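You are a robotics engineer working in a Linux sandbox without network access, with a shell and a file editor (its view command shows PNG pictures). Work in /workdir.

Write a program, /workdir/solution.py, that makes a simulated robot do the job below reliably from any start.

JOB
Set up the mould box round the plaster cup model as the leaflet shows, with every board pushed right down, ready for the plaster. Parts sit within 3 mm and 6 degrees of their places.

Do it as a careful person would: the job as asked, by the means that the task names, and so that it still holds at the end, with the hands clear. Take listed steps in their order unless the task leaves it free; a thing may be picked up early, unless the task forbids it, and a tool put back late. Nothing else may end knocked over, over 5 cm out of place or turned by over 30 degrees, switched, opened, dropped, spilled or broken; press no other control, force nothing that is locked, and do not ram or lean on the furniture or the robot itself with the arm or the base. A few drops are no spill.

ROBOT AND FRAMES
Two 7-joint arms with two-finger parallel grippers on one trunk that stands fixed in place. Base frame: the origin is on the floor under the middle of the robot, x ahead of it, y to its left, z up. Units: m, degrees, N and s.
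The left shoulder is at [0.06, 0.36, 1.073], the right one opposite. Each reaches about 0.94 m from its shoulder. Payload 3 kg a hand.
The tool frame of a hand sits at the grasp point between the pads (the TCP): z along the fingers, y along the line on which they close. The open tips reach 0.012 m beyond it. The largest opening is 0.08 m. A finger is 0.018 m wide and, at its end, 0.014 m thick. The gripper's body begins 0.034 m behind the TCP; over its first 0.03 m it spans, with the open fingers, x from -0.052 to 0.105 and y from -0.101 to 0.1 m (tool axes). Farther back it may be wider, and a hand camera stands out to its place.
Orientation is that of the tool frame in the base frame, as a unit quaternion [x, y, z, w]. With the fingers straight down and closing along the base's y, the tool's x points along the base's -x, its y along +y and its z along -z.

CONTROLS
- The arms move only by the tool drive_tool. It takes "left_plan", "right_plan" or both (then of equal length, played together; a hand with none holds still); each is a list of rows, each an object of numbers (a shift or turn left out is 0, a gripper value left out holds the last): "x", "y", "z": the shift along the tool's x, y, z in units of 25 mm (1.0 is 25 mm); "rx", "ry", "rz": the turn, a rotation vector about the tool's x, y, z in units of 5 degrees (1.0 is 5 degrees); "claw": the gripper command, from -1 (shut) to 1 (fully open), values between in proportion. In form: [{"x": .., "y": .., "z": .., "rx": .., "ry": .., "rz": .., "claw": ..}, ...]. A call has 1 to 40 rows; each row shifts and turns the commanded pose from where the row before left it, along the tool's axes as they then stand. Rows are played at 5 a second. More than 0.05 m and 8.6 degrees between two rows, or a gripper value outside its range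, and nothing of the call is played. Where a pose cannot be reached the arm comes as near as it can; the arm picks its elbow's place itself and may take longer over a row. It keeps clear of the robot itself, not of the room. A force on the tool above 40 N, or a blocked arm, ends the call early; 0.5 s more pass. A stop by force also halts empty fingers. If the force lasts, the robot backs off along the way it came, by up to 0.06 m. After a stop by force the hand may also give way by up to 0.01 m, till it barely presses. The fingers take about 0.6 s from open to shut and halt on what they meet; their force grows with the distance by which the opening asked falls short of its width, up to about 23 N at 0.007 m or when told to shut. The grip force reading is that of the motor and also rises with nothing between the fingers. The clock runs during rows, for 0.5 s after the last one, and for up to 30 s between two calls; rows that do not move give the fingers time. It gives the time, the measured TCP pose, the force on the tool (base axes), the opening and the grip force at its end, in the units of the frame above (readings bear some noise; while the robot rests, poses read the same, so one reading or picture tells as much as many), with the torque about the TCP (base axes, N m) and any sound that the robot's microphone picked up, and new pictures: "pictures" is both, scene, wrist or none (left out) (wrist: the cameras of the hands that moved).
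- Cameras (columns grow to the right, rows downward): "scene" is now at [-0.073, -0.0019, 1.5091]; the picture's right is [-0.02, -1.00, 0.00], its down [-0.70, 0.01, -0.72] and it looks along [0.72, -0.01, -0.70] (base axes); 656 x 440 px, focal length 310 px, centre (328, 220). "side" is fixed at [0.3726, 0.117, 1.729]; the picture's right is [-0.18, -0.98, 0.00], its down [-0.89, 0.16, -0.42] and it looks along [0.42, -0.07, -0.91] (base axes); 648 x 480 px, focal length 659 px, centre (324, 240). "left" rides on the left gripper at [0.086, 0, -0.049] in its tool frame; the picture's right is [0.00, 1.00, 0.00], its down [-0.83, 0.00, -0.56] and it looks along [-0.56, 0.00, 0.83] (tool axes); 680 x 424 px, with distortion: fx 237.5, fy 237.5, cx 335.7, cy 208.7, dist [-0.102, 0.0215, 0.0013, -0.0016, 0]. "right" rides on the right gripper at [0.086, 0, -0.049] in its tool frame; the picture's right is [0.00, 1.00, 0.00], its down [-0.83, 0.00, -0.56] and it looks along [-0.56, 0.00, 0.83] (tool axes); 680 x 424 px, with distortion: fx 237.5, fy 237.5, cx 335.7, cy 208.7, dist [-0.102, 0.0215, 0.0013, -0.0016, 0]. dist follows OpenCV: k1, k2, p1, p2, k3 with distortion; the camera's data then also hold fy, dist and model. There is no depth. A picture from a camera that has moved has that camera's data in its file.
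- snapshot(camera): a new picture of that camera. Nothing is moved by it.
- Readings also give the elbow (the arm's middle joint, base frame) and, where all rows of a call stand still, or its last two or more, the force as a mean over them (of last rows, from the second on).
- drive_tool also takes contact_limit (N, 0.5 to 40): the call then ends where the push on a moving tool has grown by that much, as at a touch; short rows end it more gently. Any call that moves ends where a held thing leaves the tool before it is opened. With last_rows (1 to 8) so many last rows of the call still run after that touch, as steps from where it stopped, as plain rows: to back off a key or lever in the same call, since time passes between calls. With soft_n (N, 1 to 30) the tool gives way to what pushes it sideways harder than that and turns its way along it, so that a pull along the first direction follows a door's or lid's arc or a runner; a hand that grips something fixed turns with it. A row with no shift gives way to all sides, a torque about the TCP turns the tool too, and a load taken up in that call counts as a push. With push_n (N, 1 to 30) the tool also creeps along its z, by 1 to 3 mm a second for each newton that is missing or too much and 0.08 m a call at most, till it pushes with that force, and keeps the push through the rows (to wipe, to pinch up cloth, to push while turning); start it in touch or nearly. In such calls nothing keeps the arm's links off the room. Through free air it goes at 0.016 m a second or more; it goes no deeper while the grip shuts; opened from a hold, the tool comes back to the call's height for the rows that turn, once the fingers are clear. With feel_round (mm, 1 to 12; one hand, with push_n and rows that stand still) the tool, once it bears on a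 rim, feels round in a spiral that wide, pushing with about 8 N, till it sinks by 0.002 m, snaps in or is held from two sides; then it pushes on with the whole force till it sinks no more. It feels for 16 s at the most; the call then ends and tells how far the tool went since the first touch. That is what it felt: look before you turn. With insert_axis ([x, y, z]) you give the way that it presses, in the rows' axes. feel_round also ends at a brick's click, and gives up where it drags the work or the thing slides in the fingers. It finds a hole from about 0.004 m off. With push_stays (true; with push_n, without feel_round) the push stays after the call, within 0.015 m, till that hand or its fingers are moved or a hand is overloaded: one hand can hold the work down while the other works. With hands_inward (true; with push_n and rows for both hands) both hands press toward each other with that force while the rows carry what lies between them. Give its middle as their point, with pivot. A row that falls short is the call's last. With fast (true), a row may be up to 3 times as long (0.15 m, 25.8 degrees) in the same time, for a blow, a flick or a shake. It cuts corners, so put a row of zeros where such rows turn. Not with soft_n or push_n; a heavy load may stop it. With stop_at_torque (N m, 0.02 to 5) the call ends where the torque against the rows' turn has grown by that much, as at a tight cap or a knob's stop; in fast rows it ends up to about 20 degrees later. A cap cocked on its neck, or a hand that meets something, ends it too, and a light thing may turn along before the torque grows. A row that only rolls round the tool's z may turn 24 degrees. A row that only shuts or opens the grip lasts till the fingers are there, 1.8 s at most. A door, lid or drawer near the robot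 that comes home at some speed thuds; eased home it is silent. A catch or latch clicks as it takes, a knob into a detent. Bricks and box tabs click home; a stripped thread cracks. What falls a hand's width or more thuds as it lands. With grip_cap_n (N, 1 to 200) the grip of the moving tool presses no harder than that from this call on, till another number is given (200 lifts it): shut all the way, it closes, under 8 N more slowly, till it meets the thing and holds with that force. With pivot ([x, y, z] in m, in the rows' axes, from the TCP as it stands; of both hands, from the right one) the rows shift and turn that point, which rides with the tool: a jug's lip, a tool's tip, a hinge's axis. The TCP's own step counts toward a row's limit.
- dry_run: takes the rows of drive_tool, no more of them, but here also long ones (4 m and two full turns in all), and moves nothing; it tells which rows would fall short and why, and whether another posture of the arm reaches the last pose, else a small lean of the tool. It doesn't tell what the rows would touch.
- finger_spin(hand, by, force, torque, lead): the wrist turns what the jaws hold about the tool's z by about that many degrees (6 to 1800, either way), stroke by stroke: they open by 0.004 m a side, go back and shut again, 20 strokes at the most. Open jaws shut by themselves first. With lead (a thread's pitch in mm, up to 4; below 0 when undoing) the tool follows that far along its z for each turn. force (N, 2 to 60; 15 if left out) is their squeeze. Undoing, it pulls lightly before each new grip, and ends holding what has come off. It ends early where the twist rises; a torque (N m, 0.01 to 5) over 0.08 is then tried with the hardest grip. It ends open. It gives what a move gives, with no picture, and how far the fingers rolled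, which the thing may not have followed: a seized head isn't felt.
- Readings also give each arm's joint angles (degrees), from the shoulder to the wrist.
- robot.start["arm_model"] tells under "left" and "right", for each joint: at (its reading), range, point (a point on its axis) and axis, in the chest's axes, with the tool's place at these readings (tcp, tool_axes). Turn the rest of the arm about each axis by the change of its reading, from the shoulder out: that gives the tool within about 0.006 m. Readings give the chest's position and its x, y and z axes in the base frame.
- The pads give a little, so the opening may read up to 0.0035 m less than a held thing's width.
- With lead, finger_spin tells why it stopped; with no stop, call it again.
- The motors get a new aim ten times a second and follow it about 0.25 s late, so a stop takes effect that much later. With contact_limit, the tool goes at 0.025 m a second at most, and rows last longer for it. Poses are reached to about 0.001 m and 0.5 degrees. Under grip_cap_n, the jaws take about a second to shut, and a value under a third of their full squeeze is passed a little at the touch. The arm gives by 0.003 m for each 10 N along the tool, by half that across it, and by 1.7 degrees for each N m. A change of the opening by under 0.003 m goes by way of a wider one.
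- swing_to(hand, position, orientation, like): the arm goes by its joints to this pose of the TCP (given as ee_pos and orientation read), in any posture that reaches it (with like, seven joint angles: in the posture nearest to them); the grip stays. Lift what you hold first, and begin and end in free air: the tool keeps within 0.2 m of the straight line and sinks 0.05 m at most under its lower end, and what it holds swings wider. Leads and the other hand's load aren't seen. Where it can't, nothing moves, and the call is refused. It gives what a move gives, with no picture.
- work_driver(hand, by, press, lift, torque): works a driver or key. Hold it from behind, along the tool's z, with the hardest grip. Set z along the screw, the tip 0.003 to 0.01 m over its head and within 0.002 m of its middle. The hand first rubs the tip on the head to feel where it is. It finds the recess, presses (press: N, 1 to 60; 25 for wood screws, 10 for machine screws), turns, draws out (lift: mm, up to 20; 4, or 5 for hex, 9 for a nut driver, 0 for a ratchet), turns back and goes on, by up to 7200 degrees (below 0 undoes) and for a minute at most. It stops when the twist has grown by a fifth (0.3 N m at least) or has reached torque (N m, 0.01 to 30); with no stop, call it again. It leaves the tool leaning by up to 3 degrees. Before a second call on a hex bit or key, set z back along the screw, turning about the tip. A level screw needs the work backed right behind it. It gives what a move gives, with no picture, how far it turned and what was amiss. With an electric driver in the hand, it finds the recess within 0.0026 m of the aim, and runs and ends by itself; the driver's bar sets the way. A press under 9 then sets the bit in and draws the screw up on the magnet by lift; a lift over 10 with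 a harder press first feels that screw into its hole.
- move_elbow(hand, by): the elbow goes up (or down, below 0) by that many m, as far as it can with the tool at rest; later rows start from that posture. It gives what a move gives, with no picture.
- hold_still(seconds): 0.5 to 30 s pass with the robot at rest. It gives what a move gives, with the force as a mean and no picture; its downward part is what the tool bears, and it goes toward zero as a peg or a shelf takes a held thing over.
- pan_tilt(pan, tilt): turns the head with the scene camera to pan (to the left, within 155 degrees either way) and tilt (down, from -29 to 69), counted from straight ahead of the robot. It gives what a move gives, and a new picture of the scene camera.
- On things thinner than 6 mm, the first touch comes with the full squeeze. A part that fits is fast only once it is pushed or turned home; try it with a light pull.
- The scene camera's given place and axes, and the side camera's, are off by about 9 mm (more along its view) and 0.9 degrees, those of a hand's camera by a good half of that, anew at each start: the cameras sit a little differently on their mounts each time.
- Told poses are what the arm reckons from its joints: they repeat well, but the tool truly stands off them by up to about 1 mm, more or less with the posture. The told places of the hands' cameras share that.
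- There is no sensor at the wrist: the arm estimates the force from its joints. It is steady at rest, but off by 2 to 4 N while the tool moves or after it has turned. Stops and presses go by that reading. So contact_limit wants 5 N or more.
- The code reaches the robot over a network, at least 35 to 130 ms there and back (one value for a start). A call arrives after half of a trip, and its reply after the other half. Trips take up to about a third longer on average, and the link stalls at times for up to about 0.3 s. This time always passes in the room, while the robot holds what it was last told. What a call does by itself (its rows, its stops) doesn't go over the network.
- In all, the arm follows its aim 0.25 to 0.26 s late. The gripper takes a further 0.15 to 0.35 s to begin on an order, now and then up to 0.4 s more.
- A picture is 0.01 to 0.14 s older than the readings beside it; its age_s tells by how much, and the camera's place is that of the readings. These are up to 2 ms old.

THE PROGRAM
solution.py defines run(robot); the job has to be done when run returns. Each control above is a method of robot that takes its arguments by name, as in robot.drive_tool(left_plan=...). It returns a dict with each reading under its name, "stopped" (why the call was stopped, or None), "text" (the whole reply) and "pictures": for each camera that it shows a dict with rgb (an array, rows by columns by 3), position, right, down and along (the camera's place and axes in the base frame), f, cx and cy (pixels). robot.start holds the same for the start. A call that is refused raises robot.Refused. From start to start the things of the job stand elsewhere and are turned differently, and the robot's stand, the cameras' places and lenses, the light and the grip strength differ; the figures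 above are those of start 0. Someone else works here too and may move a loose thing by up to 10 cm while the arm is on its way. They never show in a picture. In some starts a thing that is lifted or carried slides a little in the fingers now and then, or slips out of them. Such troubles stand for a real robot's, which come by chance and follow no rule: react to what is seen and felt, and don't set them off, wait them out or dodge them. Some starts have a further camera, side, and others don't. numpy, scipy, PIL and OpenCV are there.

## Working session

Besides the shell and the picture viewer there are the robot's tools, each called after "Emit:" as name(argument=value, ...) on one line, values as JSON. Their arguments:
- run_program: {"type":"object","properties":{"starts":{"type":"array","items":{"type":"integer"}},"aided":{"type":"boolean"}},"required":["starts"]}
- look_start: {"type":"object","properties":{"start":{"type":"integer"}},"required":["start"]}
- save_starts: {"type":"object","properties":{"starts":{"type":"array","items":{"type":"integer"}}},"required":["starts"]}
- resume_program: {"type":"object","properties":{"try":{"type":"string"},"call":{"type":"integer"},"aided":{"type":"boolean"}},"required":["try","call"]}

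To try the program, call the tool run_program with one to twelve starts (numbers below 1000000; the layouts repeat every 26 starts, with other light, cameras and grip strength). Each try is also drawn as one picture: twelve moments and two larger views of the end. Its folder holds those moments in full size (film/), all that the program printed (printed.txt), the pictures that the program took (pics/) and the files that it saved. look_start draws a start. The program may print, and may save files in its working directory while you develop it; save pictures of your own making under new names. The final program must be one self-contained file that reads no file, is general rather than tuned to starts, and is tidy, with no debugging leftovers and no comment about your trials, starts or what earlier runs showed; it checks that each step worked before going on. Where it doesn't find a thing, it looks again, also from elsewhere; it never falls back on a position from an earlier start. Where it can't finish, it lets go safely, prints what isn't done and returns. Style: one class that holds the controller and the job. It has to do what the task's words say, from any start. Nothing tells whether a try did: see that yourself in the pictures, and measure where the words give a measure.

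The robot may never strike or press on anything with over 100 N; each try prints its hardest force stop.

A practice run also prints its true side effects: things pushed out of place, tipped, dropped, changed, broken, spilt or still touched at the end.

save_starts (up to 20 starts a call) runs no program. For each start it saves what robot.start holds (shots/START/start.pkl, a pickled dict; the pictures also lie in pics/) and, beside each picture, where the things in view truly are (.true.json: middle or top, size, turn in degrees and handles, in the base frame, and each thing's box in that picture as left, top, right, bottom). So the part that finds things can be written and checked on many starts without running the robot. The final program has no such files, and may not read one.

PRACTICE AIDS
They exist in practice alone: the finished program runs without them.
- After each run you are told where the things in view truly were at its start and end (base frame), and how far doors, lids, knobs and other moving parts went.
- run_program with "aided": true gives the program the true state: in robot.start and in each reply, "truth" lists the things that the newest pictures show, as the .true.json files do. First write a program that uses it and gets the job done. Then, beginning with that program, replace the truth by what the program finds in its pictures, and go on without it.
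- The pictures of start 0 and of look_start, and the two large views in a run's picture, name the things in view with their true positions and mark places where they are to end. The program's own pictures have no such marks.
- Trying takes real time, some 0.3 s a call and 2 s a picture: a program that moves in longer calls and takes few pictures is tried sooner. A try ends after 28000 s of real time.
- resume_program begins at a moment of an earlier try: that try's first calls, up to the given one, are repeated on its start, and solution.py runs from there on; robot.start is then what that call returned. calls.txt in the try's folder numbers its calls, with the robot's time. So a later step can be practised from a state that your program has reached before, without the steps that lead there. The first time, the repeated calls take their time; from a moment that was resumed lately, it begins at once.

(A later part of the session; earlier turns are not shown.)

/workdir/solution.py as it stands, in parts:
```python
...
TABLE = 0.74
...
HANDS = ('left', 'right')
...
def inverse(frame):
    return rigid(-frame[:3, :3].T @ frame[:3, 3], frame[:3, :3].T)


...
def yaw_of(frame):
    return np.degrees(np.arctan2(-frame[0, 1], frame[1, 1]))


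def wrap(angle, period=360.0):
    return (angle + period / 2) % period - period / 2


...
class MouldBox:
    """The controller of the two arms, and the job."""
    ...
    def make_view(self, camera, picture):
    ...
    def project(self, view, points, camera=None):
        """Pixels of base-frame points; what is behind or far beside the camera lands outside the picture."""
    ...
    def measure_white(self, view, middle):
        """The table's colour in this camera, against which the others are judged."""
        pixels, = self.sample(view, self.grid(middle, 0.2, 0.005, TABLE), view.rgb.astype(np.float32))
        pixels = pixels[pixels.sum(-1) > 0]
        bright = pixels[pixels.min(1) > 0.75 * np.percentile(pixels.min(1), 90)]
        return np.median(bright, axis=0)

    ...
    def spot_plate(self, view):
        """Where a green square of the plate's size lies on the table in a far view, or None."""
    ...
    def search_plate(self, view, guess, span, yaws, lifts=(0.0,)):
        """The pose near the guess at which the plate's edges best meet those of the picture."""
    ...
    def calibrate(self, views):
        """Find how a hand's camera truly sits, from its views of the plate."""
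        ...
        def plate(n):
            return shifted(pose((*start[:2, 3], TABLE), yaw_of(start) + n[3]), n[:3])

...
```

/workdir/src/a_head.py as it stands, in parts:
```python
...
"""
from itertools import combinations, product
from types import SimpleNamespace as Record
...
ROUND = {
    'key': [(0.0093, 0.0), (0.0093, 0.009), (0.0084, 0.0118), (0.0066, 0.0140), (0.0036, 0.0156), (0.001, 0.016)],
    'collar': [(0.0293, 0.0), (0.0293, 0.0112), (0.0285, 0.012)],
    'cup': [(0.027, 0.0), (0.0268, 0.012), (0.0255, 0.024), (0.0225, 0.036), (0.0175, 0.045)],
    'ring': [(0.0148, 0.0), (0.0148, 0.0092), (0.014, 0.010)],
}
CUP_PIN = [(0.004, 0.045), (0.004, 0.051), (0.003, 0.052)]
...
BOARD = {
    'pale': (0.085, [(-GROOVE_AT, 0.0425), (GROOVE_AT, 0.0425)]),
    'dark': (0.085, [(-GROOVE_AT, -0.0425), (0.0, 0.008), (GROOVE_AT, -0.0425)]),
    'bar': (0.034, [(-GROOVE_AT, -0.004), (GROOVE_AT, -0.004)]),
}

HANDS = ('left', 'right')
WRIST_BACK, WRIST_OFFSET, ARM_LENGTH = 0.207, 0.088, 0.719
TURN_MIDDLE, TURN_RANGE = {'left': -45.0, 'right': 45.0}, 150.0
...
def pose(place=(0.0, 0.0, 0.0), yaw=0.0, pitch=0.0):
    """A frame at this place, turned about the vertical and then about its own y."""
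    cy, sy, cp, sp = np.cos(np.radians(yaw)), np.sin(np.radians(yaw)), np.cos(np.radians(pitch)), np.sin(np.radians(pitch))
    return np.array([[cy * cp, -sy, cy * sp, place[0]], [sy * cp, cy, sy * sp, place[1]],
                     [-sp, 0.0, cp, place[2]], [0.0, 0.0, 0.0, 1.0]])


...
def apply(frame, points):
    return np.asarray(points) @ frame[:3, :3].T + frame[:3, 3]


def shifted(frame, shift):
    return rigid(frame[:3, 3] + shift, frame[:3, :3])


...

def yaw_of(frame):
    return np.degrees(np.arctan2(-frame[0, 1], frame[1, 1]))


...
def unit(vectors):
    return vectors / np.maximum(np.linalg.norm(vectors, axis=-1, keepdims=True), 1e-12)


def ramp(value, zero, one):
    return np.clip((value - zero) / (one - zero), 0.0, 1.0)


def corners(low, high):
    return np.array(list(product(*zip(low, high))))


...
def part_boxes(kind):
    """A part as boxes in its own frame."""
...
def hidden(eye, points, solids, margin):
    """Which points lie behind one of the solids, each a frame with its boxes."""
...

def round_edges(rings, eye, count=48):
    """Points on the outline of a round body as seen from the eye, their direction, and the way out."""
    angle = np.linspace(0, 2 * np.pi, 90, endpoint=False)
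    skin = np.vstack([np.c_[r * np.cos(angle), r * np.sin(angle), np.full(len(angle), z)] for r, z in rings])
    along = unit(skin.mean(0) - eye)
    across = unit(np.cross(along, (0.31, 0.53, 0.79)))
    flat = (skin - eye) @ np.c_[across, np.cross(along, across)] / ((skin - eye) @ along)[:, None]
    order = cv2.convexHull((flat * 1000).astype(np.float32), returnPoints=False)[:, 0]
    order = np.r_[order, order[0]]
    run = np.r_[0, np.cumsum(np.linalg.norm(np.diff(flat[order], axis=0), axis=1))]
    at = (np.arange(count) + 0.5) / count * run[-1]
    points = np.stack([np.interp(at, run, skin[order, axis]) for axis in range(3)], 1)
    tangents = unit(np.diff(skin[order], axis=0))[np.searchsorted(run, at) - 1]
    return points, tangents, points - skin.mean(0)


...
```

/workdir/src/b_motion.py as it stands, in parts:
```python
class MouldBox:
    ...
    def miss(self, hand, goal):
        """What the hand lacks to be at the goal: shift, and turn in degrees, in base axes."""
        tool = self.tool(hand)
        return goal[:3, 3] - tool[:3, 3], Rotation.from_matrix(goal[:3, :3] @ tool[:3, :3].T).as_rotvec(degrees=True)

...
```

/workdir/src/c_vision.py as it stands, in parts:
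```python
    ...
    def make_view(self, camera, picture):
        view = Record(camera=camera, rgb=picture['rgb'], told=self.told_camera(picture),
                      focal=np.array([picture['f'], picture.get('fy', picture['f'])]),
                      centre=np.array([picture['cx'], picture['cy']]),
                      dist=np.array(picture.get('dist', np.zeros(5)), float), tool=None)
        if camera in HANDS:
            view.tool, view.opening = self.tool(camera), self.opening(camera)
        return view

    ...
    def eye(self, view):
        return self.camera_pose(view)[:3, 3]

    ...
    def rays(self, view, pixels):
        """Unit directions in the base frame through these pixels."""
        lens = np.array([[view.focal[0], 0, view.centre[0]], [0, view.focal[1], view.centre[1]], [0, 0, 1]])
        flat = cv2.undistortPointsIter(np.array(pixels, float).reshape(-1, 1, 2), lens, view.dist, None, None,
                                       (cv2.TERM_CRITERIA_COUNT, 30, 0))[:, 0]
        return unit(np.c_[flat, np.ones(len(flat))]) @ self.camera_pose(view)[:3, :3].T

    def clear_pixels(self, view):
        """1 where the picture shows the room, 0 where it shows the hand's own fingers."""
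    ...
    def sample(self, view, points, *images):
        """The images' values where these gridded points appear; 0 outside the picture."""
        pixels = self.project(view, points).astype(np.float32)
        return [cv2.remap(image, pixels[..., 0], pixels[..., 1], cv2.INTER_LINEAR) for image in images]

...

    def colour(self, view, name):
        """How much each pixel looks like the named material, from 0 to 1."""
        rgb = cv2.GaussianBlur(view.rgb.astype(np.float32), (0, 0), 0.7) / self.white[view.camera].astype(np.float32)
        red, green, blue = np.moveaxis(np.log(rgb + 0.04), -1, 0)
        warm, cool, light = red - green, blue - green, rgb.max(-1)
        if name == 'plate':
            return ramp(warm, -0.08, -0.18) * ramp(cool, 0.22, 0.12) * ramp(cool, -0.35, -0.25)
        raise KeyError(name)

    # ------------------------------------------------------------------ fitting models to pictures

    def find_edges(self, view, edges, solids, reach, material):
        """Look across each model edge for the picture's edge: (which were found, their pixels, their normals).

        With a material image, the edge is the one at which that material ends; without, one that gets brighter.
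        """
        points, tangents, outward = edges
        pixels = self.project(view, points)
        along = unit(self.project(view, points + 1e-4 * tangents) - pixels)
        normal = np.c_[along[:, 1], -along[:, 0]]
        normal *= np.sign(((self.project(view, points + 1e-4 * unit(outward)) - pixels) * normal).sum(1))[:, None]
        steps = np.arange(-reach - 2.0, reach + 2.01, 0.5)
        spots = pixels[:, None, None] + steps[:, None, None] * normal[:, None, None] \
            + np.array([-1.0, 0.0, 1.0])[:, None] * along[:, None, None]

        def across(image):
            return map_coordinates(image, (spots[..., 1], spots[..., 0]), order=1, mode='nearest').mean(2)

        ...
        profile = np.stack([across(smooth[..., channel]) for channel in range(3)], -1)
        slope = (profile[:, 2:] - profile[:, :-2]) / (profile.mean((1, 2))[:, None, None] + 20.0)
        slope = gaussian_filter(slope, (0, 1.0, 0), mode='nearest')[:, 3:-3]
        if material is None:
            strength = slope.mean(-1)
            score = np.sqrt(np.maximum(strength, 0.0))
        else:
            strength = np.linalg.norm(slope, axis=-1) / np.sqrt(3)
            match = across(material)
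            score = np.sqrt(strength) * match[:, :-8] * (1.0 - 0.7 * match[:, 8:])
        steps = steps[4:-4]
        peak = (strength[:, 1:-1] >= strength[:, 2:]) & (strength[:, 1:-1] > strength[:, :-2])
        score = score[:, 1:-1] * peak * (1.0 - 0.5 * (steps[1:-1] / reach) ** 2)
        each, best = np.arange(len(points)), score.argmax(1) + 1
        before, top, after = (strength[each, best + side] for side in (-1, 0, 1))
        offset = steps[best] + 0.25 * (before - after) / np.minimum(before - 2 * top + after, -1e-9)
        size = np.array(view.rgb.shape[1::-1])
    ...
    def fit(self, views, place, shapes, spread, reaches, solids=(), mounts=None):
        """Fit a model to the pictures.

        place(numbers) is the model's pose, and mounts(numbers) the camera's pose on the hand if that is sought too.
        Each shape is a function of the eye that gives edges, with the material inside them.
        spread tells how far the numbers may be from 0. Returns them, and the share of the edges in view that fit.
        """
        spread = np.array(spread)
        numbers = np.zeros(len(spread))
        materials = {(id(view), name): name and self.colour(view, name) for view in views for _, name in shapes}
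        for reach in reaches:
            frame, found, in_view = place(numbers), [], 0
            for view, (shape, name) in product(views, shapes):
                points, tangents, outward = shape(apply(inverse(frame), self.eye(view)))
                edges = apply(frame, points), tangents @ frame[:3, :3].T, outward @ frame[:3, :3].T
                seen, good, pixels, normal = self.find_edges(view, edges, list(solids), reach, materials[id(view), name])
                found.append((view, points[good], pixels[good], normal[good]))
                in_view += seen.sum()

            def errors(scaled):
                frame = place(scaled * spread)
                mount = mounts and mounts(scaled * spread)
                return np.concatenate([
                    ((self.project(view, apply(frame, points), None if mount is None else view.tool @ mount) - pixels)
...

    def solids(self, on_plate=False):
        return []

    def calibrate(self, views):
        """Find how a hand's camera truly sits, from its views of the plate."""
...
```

View /tmp/m.png

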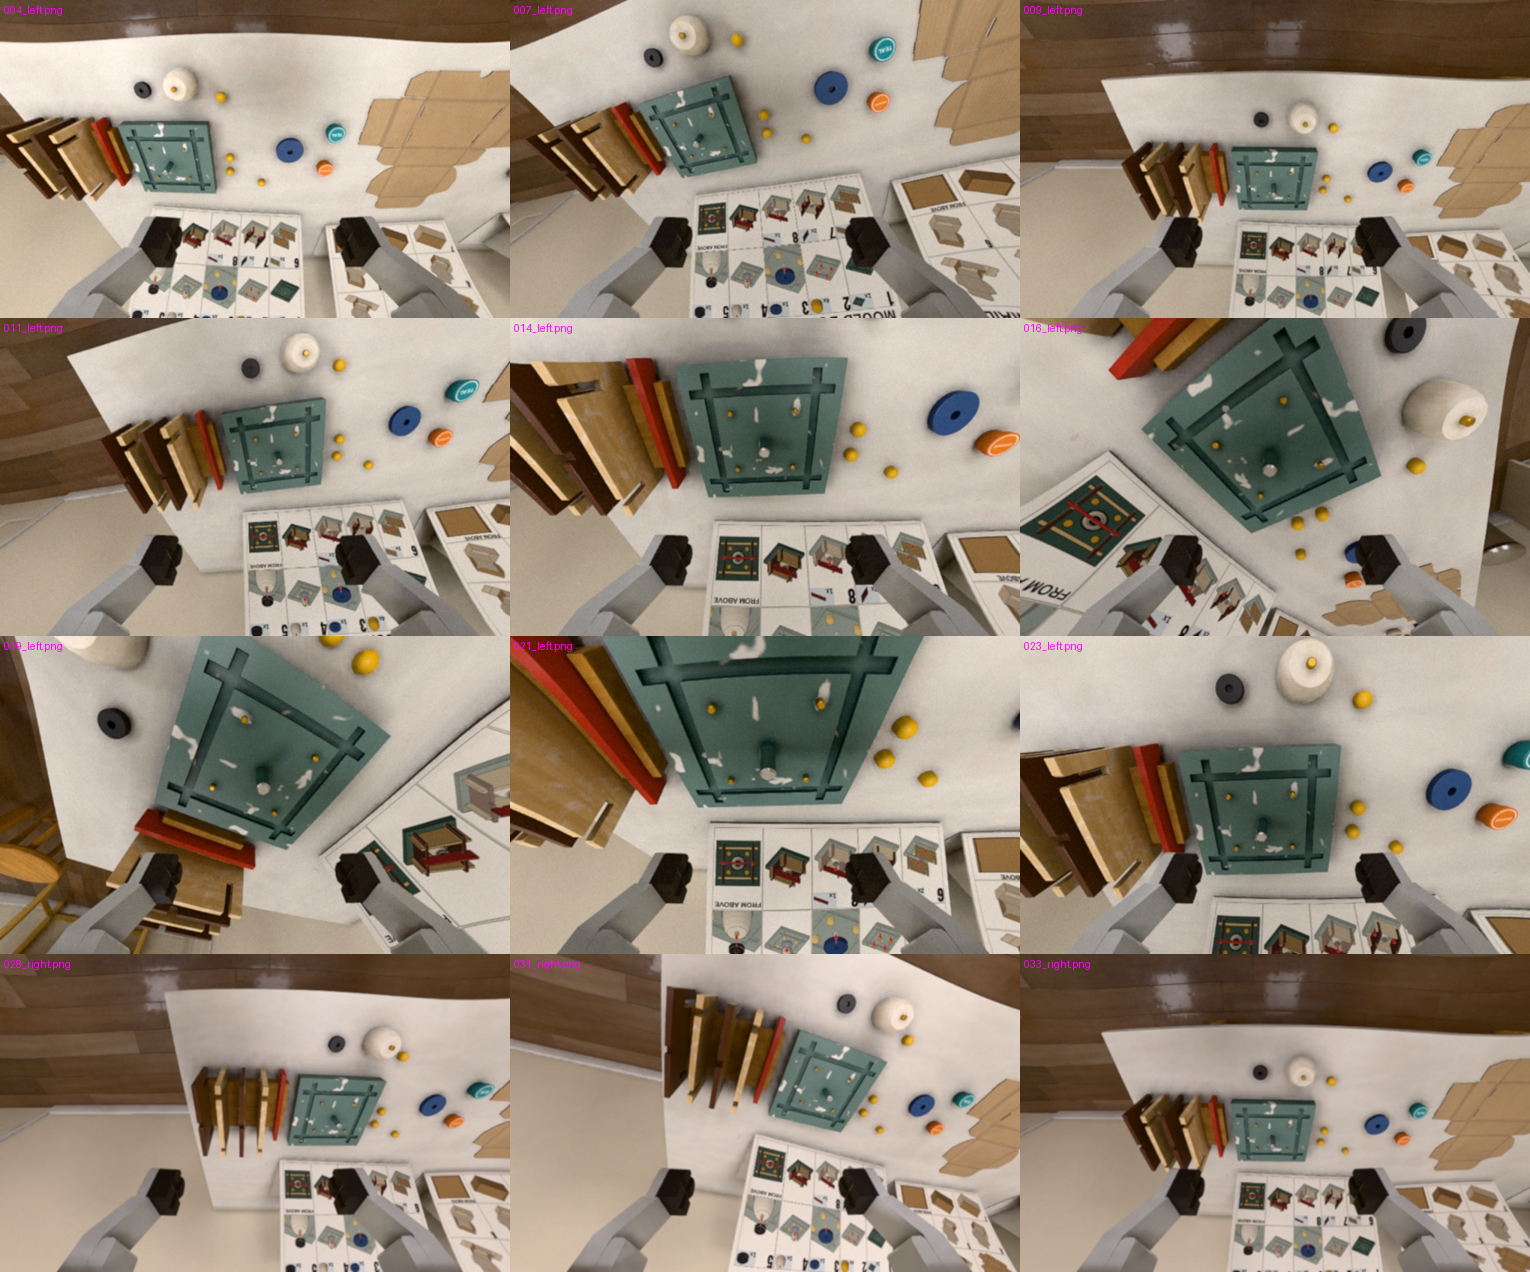

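```bash
cd /workdir && cat > build.sh <<'EOF'
#!/bin/bash
# usage: build.sh [tail]   (default: the final tail)
cd /workdir
cat src/*.py > /tmp/prog.py
cat /tmp/prog.py ${1:-dev/final_tail.py} > solution.py
python -m py_compile solution.py && wc -l solution.py
EOF
chmod +x build.sh
cat > dev/final_tail.py <<'EOF'


def run(robot):
    MouldBox(robot).run()
EOF
cat > dev/off.py <<'EOF'
import os, sys, pickle, json, glob, time
os.system('cat /workdir/src/*.py > /tmp/prog.py')
sys.path.insert(0, '/tmp')
from prog import *
np.set_printoptions(precision=4, suppress=True, linewidth=160)
STARTS = [0, 1, 4, 8, 11, 12, 14, 18, 20, 21, 22, 24]
def load(s, run='007'):
    log = pickle.load(open(f'/workdir/runs/{run}_start{s}/log.pkl', 'rb'))
    m = MouldBox(Record(start=log['start']))
    return m, log
def truth(s):
    out = {}
    for f in glob.glob(f'/workdir/shots/{s%26}/pics/*.true.json'):
        for t in json.load(open(f))['things']:
            out[(t['name'], tuple(t['centre']))] = t
    return list(out.values())
def draw(m, view, pts, col=(255, 0, 255), img=None, sc=2):
    if img is None: img = cv2.resize(view.rgb, None, fx=sc, fy=sc, interpolation=cv2.INTER_CUBIC)
    for p in m.project(view, pts):
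        q = (p + 0.5) * sc - 0.5
        if abs(q).max() < 1e4: cv2.circle(img, (int(round(q[0])), int(round(q[1]))), 1, col, -1)
    return img
def save(name, imgs, cols=2):
    h = max(i.shape[0] for i in imgs); w = max(i.shape[1] for i in imgs)
    W = np.zeros((h * ((len(imgs) + cols - 1) // cols), w * cols, 3), np.uint8)
    for k, i in enumerate(imgs):
        if i.ndim == 2: i = np.repeat((np.clip(i, 0, 1) * 255).astype(np.uint8)[..., None], 3, 2)
        W[(k // cols) * h:(k // cols) * h + i.shape[0], (k % cols) * w:(k % cols) * w + i.shape[1]] = i
    cv2.imwrite(name, W[..., ::-1])
EOF
cat > dev/t1.py <<'EOF'
from off import *
for s in STARTS:
    m, log = load(s)
    v = m.make_view('scene', log['start']['pictures']['scene'])
    m.plate = m.spot_plate(v)
    T = [t for t in truth(s) if t['name'] == 'casting plate'][0]
    for h in HANDS:
        vs = [v for v in log['views'] if v.camera == h]
        t0 = time.time()
        m.white[h] = m.measure_white(vs[2], m.plate[:3, 3])
        p = m.search_plate(vs[3], m.plate, 0.12, np.arange(-15, 15.1, 3))
        t1 = time.time()
        m.plate = p
        ok = m.calibrate(vs[3:])
        d = inverse(m.told_mount[h]) @ m.mount[h]
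        print(s, h, ok, 'search', p[:2, 3] - T['centre'][:2], 'cal', m.plate[:3, 3] - (*T['centre'][:2], TABLE), 'yaw %.2f' % wrap(yaw_of(m.plate) - T['yaw'], 90), 'share %.2f %d' % (m.last_fit.share, m.last_fit.count), d[:3, 3] * 1000, 't %.1f %.1f' % (t1 - t0, time.time() - t1))
EOF
cd dev && python t1.py
```

```text
0 left True search [0.    0.008] cal [ 0.0001  0.0002 -0.0002] yaw 0.10 share 0.91 2081 [-4.8696  2.9738 10.1292] t 0.2 1.9
0 right True search [-0.0029  0.0022] cal [ 0.0006  0.0001 -0.    ] yaw -0.12 share 0.92 2022 [-3.8247  1.2765  5.9424] t 0.2 1.9
1 left True search [ 0.004 -0.001] cal [ 0.0003 -0.0002 -0.0002] yaw 0.17 share 0.97 2171 [-1.8605 -0.1496  2.1127] t 0.2 1.9
1 right True search [-0.0037 -0.0022] cal [ 0.0009 -0.0008  0.0004] yaw -0.07 share 0.97 2132 [-1.9243  1.2306  9.8899] t 0.2 2.1
4 left True search [0.    0.007] cal [ 0.0001  0.0006 -0.0002] yaw -0.24 share 0.97 2151 [-6.6517 -0.353  -0.6969] t 0.2 1.8
4 right True search [0.0021 0.0026] cal [-0.0002  0.0004  0.    ] yaw -0.47 share 0.94 1996 [-4.8965 -0.0412  0.0344] t 0.2 1.8
8 left True search [-0.007 -0.004] cal [-0.  0. -0.] yaw 0.36 share 0.95 2077 [1.809  1.3786 1.4016] t 0.2 1.9
8 right True search [-0.    -0.004] cal [-0.0003  0.0002 -0.    ] yaw 0.36 share 0.93 1944 [ 2.6426 -1.8011 -2.08  ] t 0.2 1.8
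11 left True search [ 0.003 -0.007] cal [ 0.0012 -0.0005 -0.    ] yaw -0.05 share 0.97 2146 [ 3.731  -2.9947  1.0746] t 0.2 1.8
11 right True search [-0.0018  0.0025] cal [ 0.0005 -0.0005 -0.    ] yaw -0.41 share 0.97 2094 [-1.2229  0.9472 -5.9979] t 0.2 1.6
12 left True search [ 0.002 -0.004] cal [-0.0007 -0.0002 -0.0002] yaw 0.42 share 0.93 2114 [ 4.7183 -2.6363  7.1463] t 0.1 1.7
12 right True search [ 0.0093 -0.0012] cal [-0.0002 -0.0011 -0.0001] yaw 0.33 share 0.95 2085 [-1.447  -5.4295  2.3045] t 0.1 1.7
14 left True search [-0.001  0.001] cal [0.0003 0.0001 0.0002] yaw 0.24 share 0.96 2092 [-3.5759 -0.0799  1.1927] t 0.1 1.6
14 right True search [ 0.0083 -0.0009] cal [ 0.0002  0.0001 -0.0003] yaw 0.18 share 0.97 2113 [-2.3609 -3.1111  2.8492] t 0.1 1.6
18 left True search [-0.002  0.006] cal [ 0.0011 -0.0004  0.    ] yaw -0.49 share 0.95 2124 [-4.9849  1.6596  0.834 ] t 0.1 1.6
18 right True search [-0.0069  0.0046] cal [ 0.0001 -0.0001 -0.0001] yaw -0.28 share 0.94 2079 [-6.2724  5.7135  2.7567] t 0.1 1.6
20 left True search [ 0.006 -0.002] cal [0.0004 0.0006 0.0003] yaw -0.01 share 0.96 2122 [ 2.3938 -3.0562 -1.331 ] t 0.1 1.6
20 right True search [0.0024 0.0066] cal [0.0001 0.0006 0.0002] yaw -0.34 share 0.95 2061 [-3.1068 -1.3702  4.9775] t 0.1 1.6
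21 left True search [ 0.    -0.002] cal [ 0.      0.0003 -0.    ] yaw 0.23 share 0.96 2128 [-0.6584  1.0658  0.8409] t 0.1 1.6
21 right True search [-0.001   0.0023] cal [-0.0004  0.0002 -0.0001] yaw 0.38 share 0.95 2001 [-1.6156  1.2651  9.2361] t 0.1 1.6
22 left True search [-0.002  0.004] cal [0.0003 0.0018 0.    ] yaw -0.00 share 0.97 1495 [-1.6549  2.1614 13.5   ] t 0.2 1.6
22 right True search [ 0.0933 -0.0182] cal [ 0.096  -0.0112 -0.0002] yaw -0.86 share 0.94 1893 [ 4.1241  2.6005 -4.878 ] t 0.1 1.6
24 left True search [0.001 0.001] cal [ 0.0003  0.0003 -0.0003] yaw -0.16 share 0.93 1994 [-2.5888 -3.931   4.1038] t 0.2 1.6
24 right True search [-0.0027  0.0013] cal [-0.0005  0.0005  0.    ] yaw 0.06 share 0.95 2033 [-3.6043  0.1368  1.7596] t 0.1 1.5
```

```bash
cd /workdir/dev && cat > mkcal.py <<'EOF'
from off import *
out = {}
for s in STARTS:
    m, log = load(s)
    v = m.make_view('scene', log['start']['pictures']['scene'])
    m.plate = m.spot_plate(v)
    plates = {}
    for h in HANDS:
        vs = [v for v in log['views'] if v.camera == h]
        m.white[h] = m.measure_white(vs[2], m.plate[:3, 3])
        m.plate = m.search_plate(vs[3], m.plate, 0.12, np.arange(-15, 15.1, 3))
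        m.calibrate(vs[3:]); plates[h] = m.plate
    out[s] = dict(mount=m.mount, white=m.white, plate=plates)
pickle.dump(out, open('/workdir/dev/cal.pkl', 'wb'))
EOF
python mkcal.py
cat >> off.py <<'EOF'
def loadcal(s):
    m, log = load(s)
    c = pickle.load(open('/workdir/dev/cal.pkl', 'rb'))[s]
    m.mount, m.white, m.plate = c['mount'], c['white'], c['plate']['left']
    return m, log
EOF
cat > t2.py <<'EOF'
from off import *
from collections import defaultdict
D = defaultdict(list)
for s in STARTS:
    m, log = loadcal(s)
    print(s, m.white['left'], m.white['right'], sorted(set(t['name'] for t in truth(s)) - {'casting plate','mould key','pouring collar','plaster cup model','foot ring','pale cottle board','dark cottle board','bridge bar','board rack','colour pot'}))
    for v in log['views']:
        if v.camera == 'scene': continue
        rgb = cv2.GaussianBlur(v.rgb.astype(np.float32), (0, 0), 0.7) / m.white[v.camera]
        L = np.log(rgb + 0.04); clear = m.clear_pixels(v)
        sol = [(pose((*t['centre'][:2], t['foot_top_z'][0]), t['yaw']), [((-t['size'][0]/2, -t['size'][1]/2, 0), (t['size'][0]/2, t['size'][1]/2, t['size'][2] if 'plate' not in t['name'] else .024))], t) for t in truth(s)]
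        for f, b, t in sol:
            n = t['name']; z = t['size'][2]
            P = {'mould key': [(0, 0, .014)], 'pouring collar': [(.018, 0, z), (-.018, 0, z)], 'plaster cup model': [(.011, 0, .045), (-.011, 0, .045)], 'foot ring': [(.009, 0, z), (-.009, 0, z)],
                 'pale cottle board': [(.02, 0, z), (-.02, 0, z)], 'dark cottle board': [(.03, 0, z), (-.03, 0, z)], 'bridge bar': [(.02, 0, z), (-.02, 0, z)], 'colour pot': [(.0, .011, z), (0, -.011, z)]}.get(n)
            if P is None: continue
            PP = [(n, p) for p in P]
            if 'cottle' in n or 'bar' in n:
                sd = np.sign(apply(inverse(f), m.eye(v))[1])
                if abs(apply(inverse(f), m.eye(v))[1]) > 0.06: PP += [(n + ' side', (x, sd * .0045, z - .012)) for x in (-.03, .03)]
            for nn, p in PP:
                p = apply(f, [p])
                if hidden(m.eye(v), p, [(a, bb) for a, bb, tt in sol if tt is not t and tt['size'][2] < .1], 0.002)[0]: continue
                u = m.project(v, p)[0].round().astype(int)
                if 5 < u[0] < 675 and 5 < u[1] < 419 and clear[u[1], u[0]]:
                    l = L[u[1], u[0]]; D[nn].append((l[0] - l[1], l[2] - l[1], rgb[u[1], u[0]].max()))
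for n, d in D.items():
    d = np.array(d); print('%-24s %4d' % (n, len(d)), *['%s %s' % (k, np.percentile(d[:, i], [2, 10, 50, 90, 98]).round(2)) for i, k in enumerate(('warm', 'cool', 'light'))])
EOF
python t2.py
```

```text
0 [195.125  185.1562 174.043 ] [187.9961 175.23   165.7637] []
1 [219.6523 198.0117 178.5928] [213.7539 198.0938 180.0391] []
4 [182.7803 171.3672 163.6875] [188.4688 180.1631 171.5234] ['brown mailer right inner wall']Traceback (most recent call last):
  File "/workdir/dev/t2.py", line 11, in <module>
    sol = [(pose((*t['centre'][:2], t['foot_top_z'][0]), t['yaw']), [((-t['size'][0]/2, -t['size'][1]/2, 0), (t['size'][0]/2, t['size'][1]/2, t['size'][2] if 'plate' not in t['name'] else .024))], t) for t in truth(s)]
                                    ~^^^^^^^^^^^^^^
KeyError: 'foot_top_z'
```

```bash
cd /workdir/dev && sed -i "s/    return list(out.values())/    return [t for t in out.values() if 'foot_top_z' in t]/" off.py && python t2.py
```

```text
0 [195.125  185.1562 174.043 ] [187.9961 175.23   165.7637] []
1 [219.6523 198.0117 178.5928] [213.7539 198.0938 180.0391] []
4 [182.7803 171.3672 163.6875] [188.4688 180.1631 171.5234] []
8 [169.7676 165.75   167.041 ] [180.1528 166.3252 158.5723] []
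11 [194.8491 170.73   155.5   ] [181.     163.1919 148.9287] []
12 [201.127  184.1484 171.3267] [212.6562 183.1562 162.75  ] []
14 [212.2178 189.4785 168.4854] [213.7295 189.041  167.5938] []
18 [210.2188 206.0664 198.8125] [203.625  203.     199.2749] ['mould box leaflet']
20 [198.8086 181.9375 169.5244] [187.4639 170.6855 155.    ] []
21 [202.6211 186.9941 174.3345] [188.0654 171.5215 157.7139] []
22 [186.75 176.   168.  ] [209.4688 198.8125 190.4492] []
24 [198.3242 178.2148 159.1875] [180.3594 170.1504 151.25  ] []
mould key                 742 warm [0.18 0.2  0.21 0.23 0.23] cool [-1.8  -1.57 -1.25 -0.97 -0.81] light [0.93 1.01 1.12 1.23 1.29]
pouring collar            310 warm [-0.5  -0.48 -0.41 -0.3  -0.24] cool [0.38 0.42 0.47 0.5  0.51] light [0.56 0.6  0.68 0.73 0.78]
plaster cup model         320 warm [0.   0.01 0.02 0.03 0.05] cool [-0.09 -0.05 -0.03 -0.01 -0.01] light [0.92 1.   1.12 1.24 1.32]
foot ring                 324 warm [-0.05 -0.02  0.02  0.08  0.13] cool [-0.07 -0.01  0.05  0.1   0.11] light [0.18 0.21 0.29 0.42 0.47]
pale cottle board         525 warm [0.06 0.08 0.11 0.15 0.16] cool [-0.34 -0.29 -0.21 -0.13 -0.11] light [0.85 0.98 1.14 1.25 1.33]
pale cottle board side    465 warm [0.18 0.19 0.23 0.28 0.3 ] cool [-0.94 -0.79 -0.45 -0.32 -0.29] light [0.33 0.37 0.66 0.79 0.87]
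dark cottle board         472 warm [0.16 0.26 0.41 0.47 0.5 ] cool [-0.64 -0.56 -0.41 -0.19 -0.09] light [0.34 0.4  0.46 0.54 0.63]
dark cottle board side    394 warm [0.34 0.46 0.57 0.63 0.66] cool [-1.5  -1.28 -1.09 -0.91 -0.58] light [0.16 0.18 0.21 0.28 0.35]
bridge bar                356 warm [0.81 1.   1.14 1.23 1.28] cool [-1.11 -1.   -0.81 -0.54 -0.06] light [0.57 0.62 0.76 0.83 0.9 ]
bridge bar side           297 warm [0.76 0.92 1.16 1.26 1.32] cool [-1.45 -1.36 -1.15 -0.98 -0.85] light [0.34 0.39 0.46 0.53 0.58]
colour pot                327 warm [-1.54 -1.25 -0.84  0.49  0.56] cool [-1.16 -0.72  0.08  0.1   0.11] light [0.66 0.71 0.79 1.15 1.25]
```

```bash
cd /workdir && python - <<'EOF'
import re
p='src/c_vision.py'
s=open(p).read()
old=s[s.index("        if name == 'plate':"):s.index("    # ------------------------------------------------------------------ fitting")]
new='''        if name == 'plate':
            return ramp(warm, -0.08, -0.18) * ramp(cool, 0.22, 0.12) * ramp(cool, -0.35, -0.25)
        if name in ('key', 'brass'):
            tint = ramp(cool, -0.3, -0.6) if name == 'key' else ramp(cool, -0.15, -0.4)
            return tint * ramp(warm + 0.3 * cool, 0.12, 0.04) * ramp(light, 0.3, 0.45)
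        if name == 'collar':
            return ramp(cool, 0.15, 0.3) * ramp(warm, -0.05, -0.15)
        if name == 'ring':
            return ramp(light, 0.65, 0.48) * ramp(np.abs(warm - 0.03), 0.2, 0.13) * ramp(np.abs(cool - 0.02), 0.28, 0.18)
        if name == 'cup':
            return ramp(light, 0.35, 0.5) * ramp(np.abs(warm - 0.03), 0.15, 0.09) * ramp(np.abs(cool + 0.08), 0.3, 0.2)
        if name == 'pale':
            return ramp(warm, 0.02, 0.07) * ramp(warm, 0.42, 0.32) * ramp(cool, -0.06, -0.13) * ramp(light - warm, 0.0, 0.2)
        if name == 'dark':
            return ramp(warm, 0.14, 0.3) * ramp(warm, 0.85, 0.7) * ramp(light, 0.75, 0.6) * ramp(warm - light, -0.35, -0.15)
        if name == 'bar':
            return ramp(warm, 0.6, 0.8) * ramp(light, 0.15, 0.28)
        return ramp(light, 0.5, 0.62) * ramp(np.abs(warm - 0.01), 0.09, 0.05) * ramp(np.abs(cool + 0.02), 0.14, 0.09)

'''
open(p,'w').write(s.replace(old,new))
EOF
cd dev && cat > t3.py <<'EOF'
from off import *
pal = dict(plate=(0,200,120), key=(255,255,0), collar=(0,0,255), ring=(255,0,255), pale=(255,200,150), dark=(110,60,0), bar=(255,0,0), table=(90,90,90))
ims = []
for s, k in ((8, 1), (11, 10), (18, 3), (24, 4)):
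    m, log = loadcal(s); v = log['views'][k]
    o = sum(m.colour(v, n)[..., None] * np.array(c) for n, c in pal.items())
    ims += [v.rgb, np.clip(o, 0, 255).astype(np.uint8)]
save('/tmp/m.png', ims)
EOF
python t3.py
```

```text
(no output)
```

View /tmp/m.png

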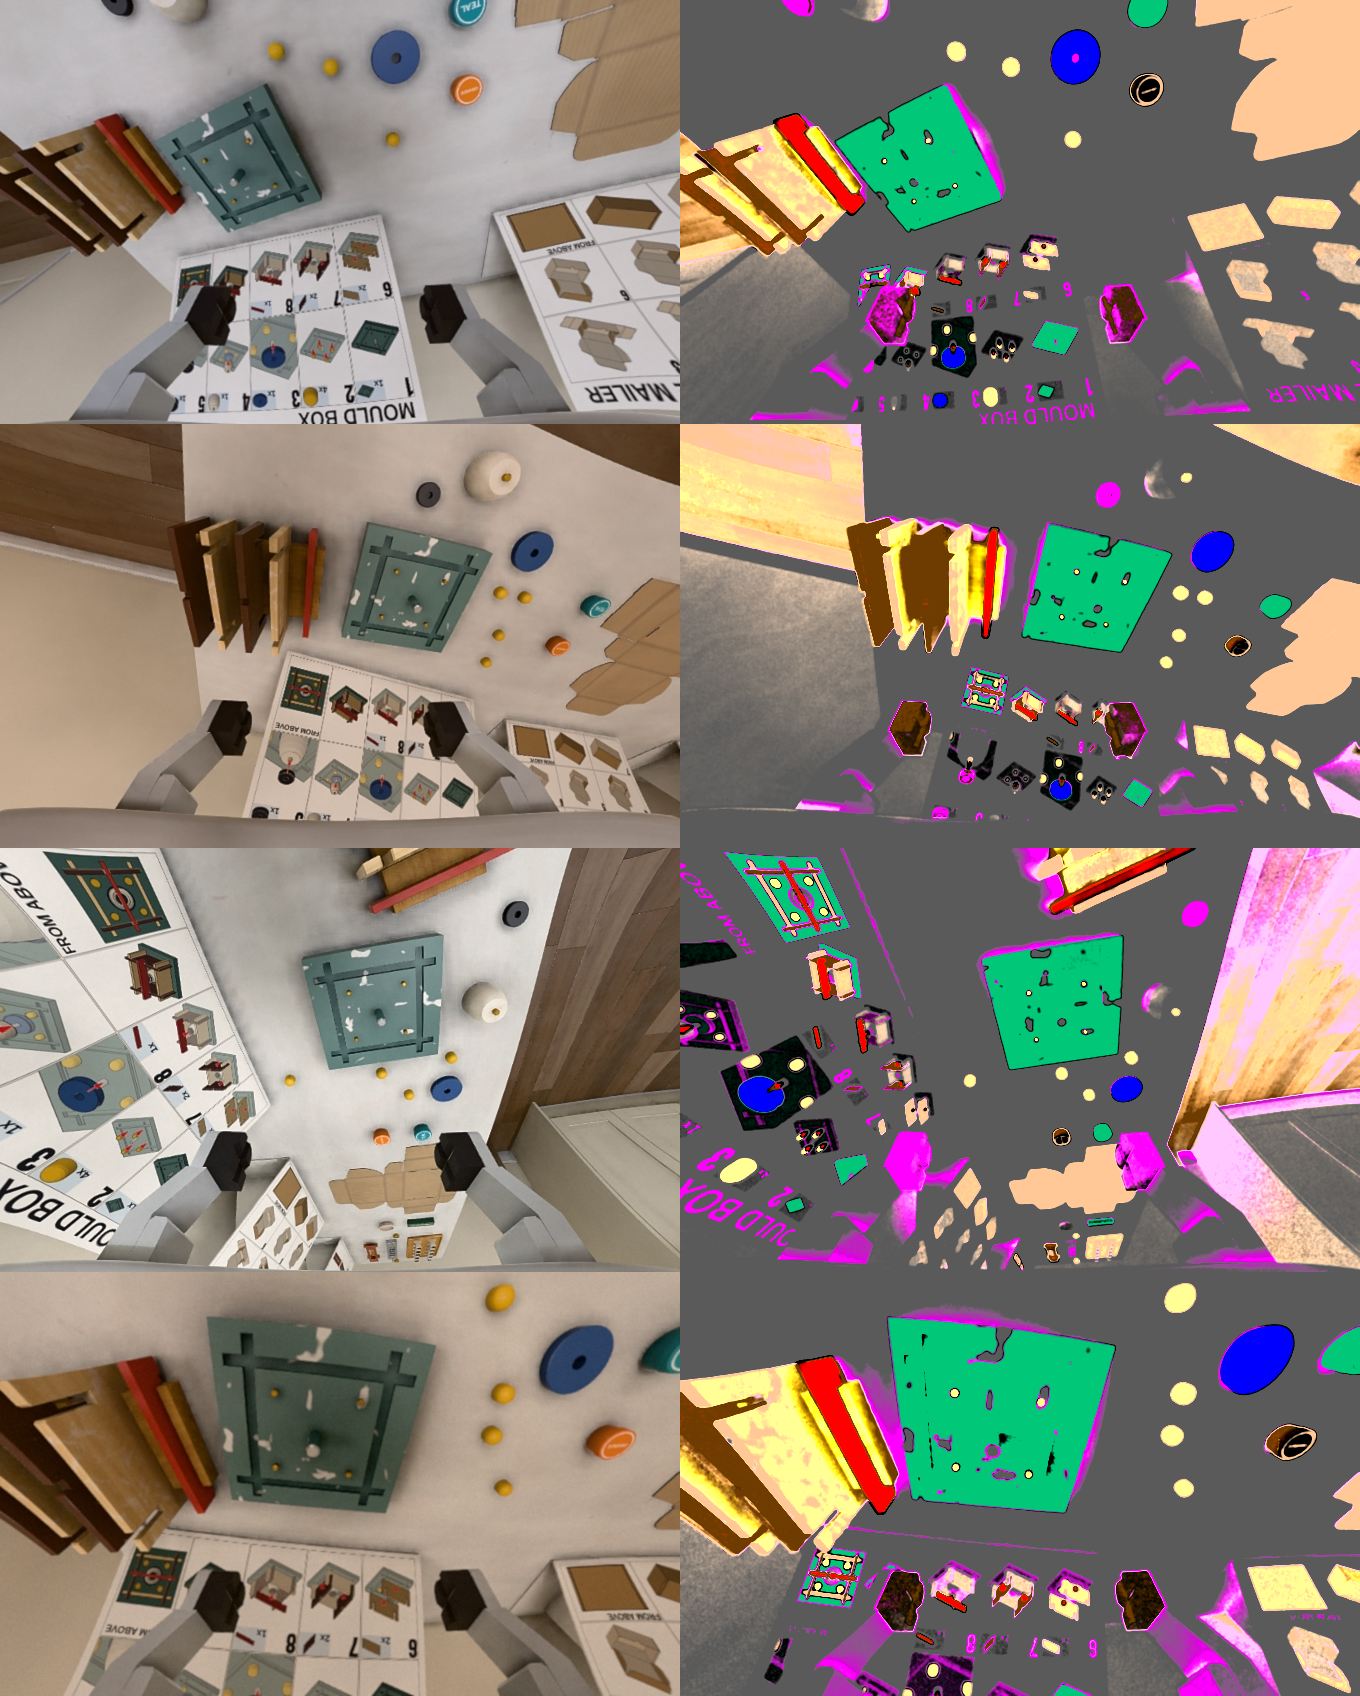

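```bash
cd /workdir && python - <<'EOF'
p='src/c_vision.py'
s=open(p).read()
old=s[s.index("    def colour(self, view, name):"):s.index("    # ------------------------------------------------------------------ fitting")]
new='''    def colour(self, view, name):
        """How much each pixel looks like the named material, from 0 to 1."""
        if name not in view.colours:
            rgb = cv2.GaussianBlur(view.rgb.astype(np.float32), (0, 0), 0.7) / self.white[view.camera].astype(np.float32)
            red, green, blue = np.moveaxis(np.log(rgb + 0.04), -1, 0)
            view.colours[name] = MATERIALS[name](red - green, blue - green, rgb.max(-1)).astype(np.float32)
        return view.colours[name]

'''
s=s.replace(old,new)
s=s.replace("dist=np.array(picture.get('dist', np.zeros(5)), float), tool=None)","dist=np.array(picture.get('dist', np.zeros(5)), float), tool=None, colours={})")
s=s.replace("        materials = {(id(view), name): name and self.colour(view, name) for view in views for _, name in shapes}\n","")
s=s.replace("self.find_edges(view, edges, list(solids), reach, materials[id(view), name])","self.find_edges(view, edges, list(solids), reach, name)")
s=s.replace("match = across(material)","match = across(self.colour(view, material))")
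s=s.replace("With a material image, the edge","With a material, the edge")
s=s.replace("""    def solids(self, on_plate=False):
        return []

""","")
open(p,'w').write(s)

p='src/a_head.py'
s=open(p).read()
s=s.replace('''HANDS = ('left', 'right')
''','''# How well a pixel matches a material. Its red and its blue are logarithms of their ratio to its green,
# and its light is its brightest channel, all counted from the colour of the table.
MATERIALS = {
    'table': lambda red, blue, light: ramp(light, 0.35, 0.5) * band(red, -0.1, 0.13, 0.05) * band(blue, -0.18, 0.14, 0.06),
    'plate': lambda red, blue, light: ramp(red, -0.08, -0.18) * band(blue, -0.3, 0.17, 0.1),
    'key': lambda red, blue, light: ramp(blue, -0.3, -0.6) * ramp(red + 0.3 * blue, 0.12, 0.04) * ramp(light, 0.3, 0.45),
    'brass': lambda red, blue, light: ramp(blue, -0.15, -0.4) * ramp(red + 0.3 * blue, 0.14, 0.06) * ramp(light, 0.3, 0.45),
    'collar': lambda red, blue, light: ramp(blue, 0.15, 0.3) * ramp(red, -0.05, -0.15),
    'cup': lambda red, blue, light: ramp(light, 0.35, 0.5) * band(red, -0.09, 0.15, 0.06) * band(blue, -0.33, 0.17, 0.1),
    'ring': lambda red, blue, light: ramp(light, 0.7, 0.4) * band(red, -0.14, 0.2, 0.07) * band(blue, -0.21, 0.25, 0.1),
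    'pale': lambda red, blue, light: band(red, 0.045, 0.37, 0.06) * ramp(blue, -0.06, -0.13) * ramp(light - red, 0.0, 0.2),
    'dark': lambda red, blue, light: band(red, 0.22, 0.78, 0.15) * ramp(light, 0.75, 0.6) * ramp(light - red, 0.35, 0.15),
    'bar': lambda red, blue, light: ramp(red, 0.6, 0.8) * ramp(light, 0.15, 0.28),
}

HANDS = ('left', 'right')
''')
s=s.replace('''def corners(low, high):''','''def band(value, low, high, soft):
    return ramp(value, low - soft / 2, low + soft / 2) * ramp(value, high + soft / 2, high - soft / 2)


def corners(low, high):''')
s=s.replace('''def round_edges(rings, eye, count=48):
    """Points on the outline of a round body as seen from the eye, their direction, and the way out."""
    angle = np.linspace(0, 2 * np.pi, 90, endpoint=False)
    skin = np.vstack([np.c_[r * np.cos(angle), r * np.sin(angle), np.full(len(angle), z)] for r, z in rings])
''','''def round_skin(rings, count=90):
    angle = np.linspace(0, 2 * np.pi, count, endpoint=False)
    return np.vstack([np.c_[r * np.cos(angle), r * np.sin(angle), np.full(count, z)] for r, z in rings])


def round_edges(rings, eye, count=48):
    """Points on the outline of a round body as seen from the eye, their direction, and the way out."""
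    skin = round_skin(rings)
''')
s=s.replace("from itertools import combinations, product","from functools import partial\nfrom itertools import combinations, product")
open(p,'w').write(s)
EOF
cat > src/d_find.py <<'EOF'

    # ------------------------------------------------------------------ the parts

    def solids(self, on_plate=False, but=None):
        """The known parts as frames with boxes."""
        return [(part.frame, part_boxes(part.kind)) for part in self.parts if part is not but]

    @staticmethod
    def shapes(kind):
        if kind in BOARD:
            return [(partial(board_edges, kind), kind)]
        if kind == 'cup':
            return [(partial(round_edges, CUP_PIN), 'brass')]
        return [(partial(round_edges, ROUND[kind]), kind)]

    def spot_round(self, view, kind, floor=TABLE):
        """Frames on this floor at which the picture shows a patch of a round part's colour and outline."""
        material, rings = ('brass', CUP_PIN) if kind == 'cup' else (kind, ROUND[kind])
        skin, eye = round_skin(rings, 24), self.eye(view)
        match, found = self.colour(view, material) * self.clear_pixels(view), []
        for level in (0.5, 0.85):
            for patch in cv2.findContours((match > level).astype(np.uint8), cv2.RETR_LIST, cv2.CHAIN_APPROX_NONE)[0]:
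                moments = cv2.moments(patch)
                if moments['m00'] < 6:
                    continue
                ray = self.rays(view, [(moments['m10'] / moments['m00'], moments['m01'] / moments['m00'])])[0]
                if ray[2] > -0.35:
                    continue
                middle = eye + ray * (floor + (rings[0][1] + rings[-1][1]) / 2 - eye[2]) / ray[2]
                frame = pose((middle[0], middle[1], floor))
                wanted = cv2.convexHull(self.project(view, apply(frame, skin)).astype(np.float32))
                hull = cv2.convexHull(patch.astype(np.float32))
                common = cv2.intersectConvexConvex(wanted, hull)[0]
                overlap = common / (cv2.contourArea(wanted) + cv2.contourArea(hull) - common)
                if overlap * moments['m00'] / cv2.contourArea(hull) > (0.33 if kind == 'cup' else 0.55) \
                        and all(gap(frame, other) > 0.006 for other in found) and self.plausible(view, kind, frame):
                    found.append(frame)
        return found

    def plausible(self, view, kind, frame):
        """Whether a patch isn't a drawing on the leaflet, and a brass pin has the cup's white top round it."""
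        if self.leaflet is not None and apply(inverse(self.leaflet), frame[:3, 3])[0] > 0.0:
            return False
        if kind != 'cup':
            return True
        top = apply(frame, round_skin([(0.012, CUP_PIN[0][1])], 24))
        return self.sample(view, top[None], self.colour(view, 'cup'))[0].mean() > 0.65

    def fit_part(self, views, kind, guess, but=None, spread=0.01, reaches=(5, 3, 2)):
        """Fit a part that stands upright near the guess."""
        turn = 3.0 if kind in BOARD else 1e-3
        return self.fit(views, lambda n: shifted(guess, (n[0], n[1], 0.0)) @ pose(yaw=n[2]), self.shapes(kind),
                        (spread, spread, turn), reaches, self.solids(but=but))
EOF
python - <<'EOF'
p='/workdir/src/a_head.py'
s=open(p).read()
s=s.replace('''def yaw_of(frame):''','''def gap(first, second):
    """The level distance between two frames."""
    return np.linalg.norm(first[:2, 3] - second[:2, 3])


def yaw_of(frame):''')
open(p,'w').write(s)
p='/workdir/dev/off.py'
s=open(p).read()
s=s.replace("    m = MouldBox(Record(start=log['start']))","    for v in log['views']: v.colours = {}\n    m = MouldBox(Record(start=log['start']))")
s+='''
NAME = {'key': 'mould key', 'collar': 'pouring collar', 'cup': 'plaster cup model', 'ring': 'foot ring', 'pale': 'pale cottle board', 'dark': 'dark cottle board', 'bar': 'bridge bar'}
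def true_parts(s):
    return [Record(kind=k, frame=pose((*t['centre'][:2], t['foot_top_z'][0]), t['yaw'] if k in BOARD else 0), seat=None) for k, n in NAME.items() for t in truth(s) if t['name'] == n]
'''
open(p,'w').write(s)
EOF
cd dev && cat > t4.py <<'EOF'
from off import *
from collections import defaultdict
E = defaultdict(list); miss = defaultdict(int); fp = defaultdict(list); tot = defaultdict(int)
for s in STARTS:
    m, log = loadcal(s); T = true_parts(s)
    for iv, v in enumerate(log['views'][:-1]):
        for kind in ROUND:
            F = m.spot_round(v, kind)
            mine = [t for t in T if t.kind == kind]
            for f in F:
                if min(gap(f, t.frame) for t in mine) > 0.006: fp[kind].append((s, iv, f[:2, 3].round(2).tolist()))
            for it, t in enumerate(mine):
                c = t.frame[:3, 3] + (0, 0, .049 if kind == 'cup' else .006)
                u = m.project(v, c[None])[0].round().astype(int)
                vis = 25 < u[0] < 655 and 25 < u[1] < 390 and m.clear_pixels(v)[u[1]-12:u[1]+12, u[0]-12:u[0]+12].all() and not hidden(m.eye(v), c[None], [(o.frame, part_boxes(o.kind)) for o in T if o is not t] + [(m.plate, [((-.09,-.09,0),(.09,.09,.024))])], 0.006)[0] and np.linalg.norm(c - m.eye(v)) < 0.45
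                if not vis: continue
                tot[kind] += 1
                near = [f for f in F if gap(f, t.frame) < 0.006]
                if not near: miss[kind] += 1; print('miss', s, iv, kind, u); continue
                r = m.fit_part([v], kind, near[0])
                way = c - m.eye(v)
                E[kind, s, it, v.camera].append((*r.frame[:2, 3], r.share, *way, *t.frame[:2, 3]))
print('miss', dict(miss), 'of', dict(tot))
for k, l in fp.items(): print('fp', k, len(l), l[:14])
pickle.dump(dict(E), open('/tmp/E.pkl', 'wb'))
for kind in ROUND:
    R = []
    for key, l in E.items():
        if key[0] != kind or len(l) < 4: continue
        l = np.array(l); d = l[:, :2] - l[:, :2].mean(0); u = unit(l[:, 3:5])
        R.append(np.c_[(d * u).sum(1), d[:, 0] * u[:, 1] - d[:, 1] * u[:, 0], ((l[:, :2] - l[:, 6:8]) * u).sum(1), np.hypot(l[:, 3], l[:, 4]) / -l[:, 5], l[:, 2]])
    R = np.vstack(R)
    print(kind, 'along sd %.2f across sd %.2f mm; vs truth along: ' % tuple(R[:, :2].std(0) * 1000), np.polyfit(R[:, 3], R[:, 2] * 1000, 1), 'share', np.percentile(R[:, 4], [1, 10, 50]))
EOF
python t4.py
```

```text
miss 4 16 collar [644  76]
miss {'collar': 1} of {'key': 505, 'collar': 117, 'cup': 149, 'ring': 143}
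fp key 68 [(0, 0, [0.75, -0.31]), (0, 0, [0.72, -0.3]), (0, 1, [0.69, -0.3]), (0, 4, [0.89, -0.31]), (0, 8, [0.92, -0.33]), (0, 12, [0.73, -0.25]), (0, 13, [0.73, -0.28]), (1, 1, [0.69, -0.31]), (1, 4, [0.85, -0.34]), (1, 10, [0.69, -0.09]), (1, 13, [0.87, -0.32]), (1, 17, [0.89, -0.33]), (4, 4, [0.99, -0.31]), (4, 8, [1.01, -0.33])]
fp cup 712 [(0, 0, [1.27, 0.1]), (0, 0, [0.81, 0.24]), (0, 0, [0.78, 0.18]), (0, 1, [1.33, 0.05]), (0, 1, [1.29, 0.17]), (0, 1, [1.23, 0.11]), (0, 2, [0.81, 0.22]), (0, 2, [0.78, 0.16]), (0, 2, [0.74, 0.16]), (0, 2, [0.67, -0.1]), (0, 3, [1.36, 0.17]), (0, 3, [0.82, 0.22]), (0, 4, [0.82, 0.21]), (0, 4, [0.79, 0.15])]
fp ring 30 [(0, 0, [1.25, 0.51]), (0, 10, [0.69, -0.14]), (0, 11, [0.49, 0.07]), (1, 9, [0.66, -0.09]), (1, 10, [0.66, -0.09]), (1, 11, [0.47, 0.11]), (1, 13, [0.62, -0.04]), (1, 14, [0.53, 0.02]), (4, 9, [1.17, 0.53]), (8, 10, [0.72, -0.1]), (12, 10, [0.63, -0.1]), (14, 2, [0.47, -0.05]), (18, 0, [0.5, 0.05]), (18, 0, [0.45, 0.29])]
fp collar 4 [(18, 9, [0.9, -0.74]), (18, 10, [0.71, -0.57]), (22, 8, [0.61, 0.21]), (22, 14, [0.6, 0.21])]
key along sd 0.38 across sd 0.27 mm; vs truth along:  [ 0.2907 -0.095 ] share [0.9119 1.     1.    ]
collar along sd 0.51 across sd 0.37 mm; vs truth along:  [ 1.3686 -0.5561] share [0.8263 0.9575 1.    ]
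cup along sd 0.36 across sd 0.39 mm; vs truth along:  [ 0.7152 -0.1851] share [0.7875 1.     1.    ]
ring along sd 0.36 across sd 0.33 mm; vs truth along:  [-0.0868  0.2168] share [0.5833 0.6458 1.    ]
```

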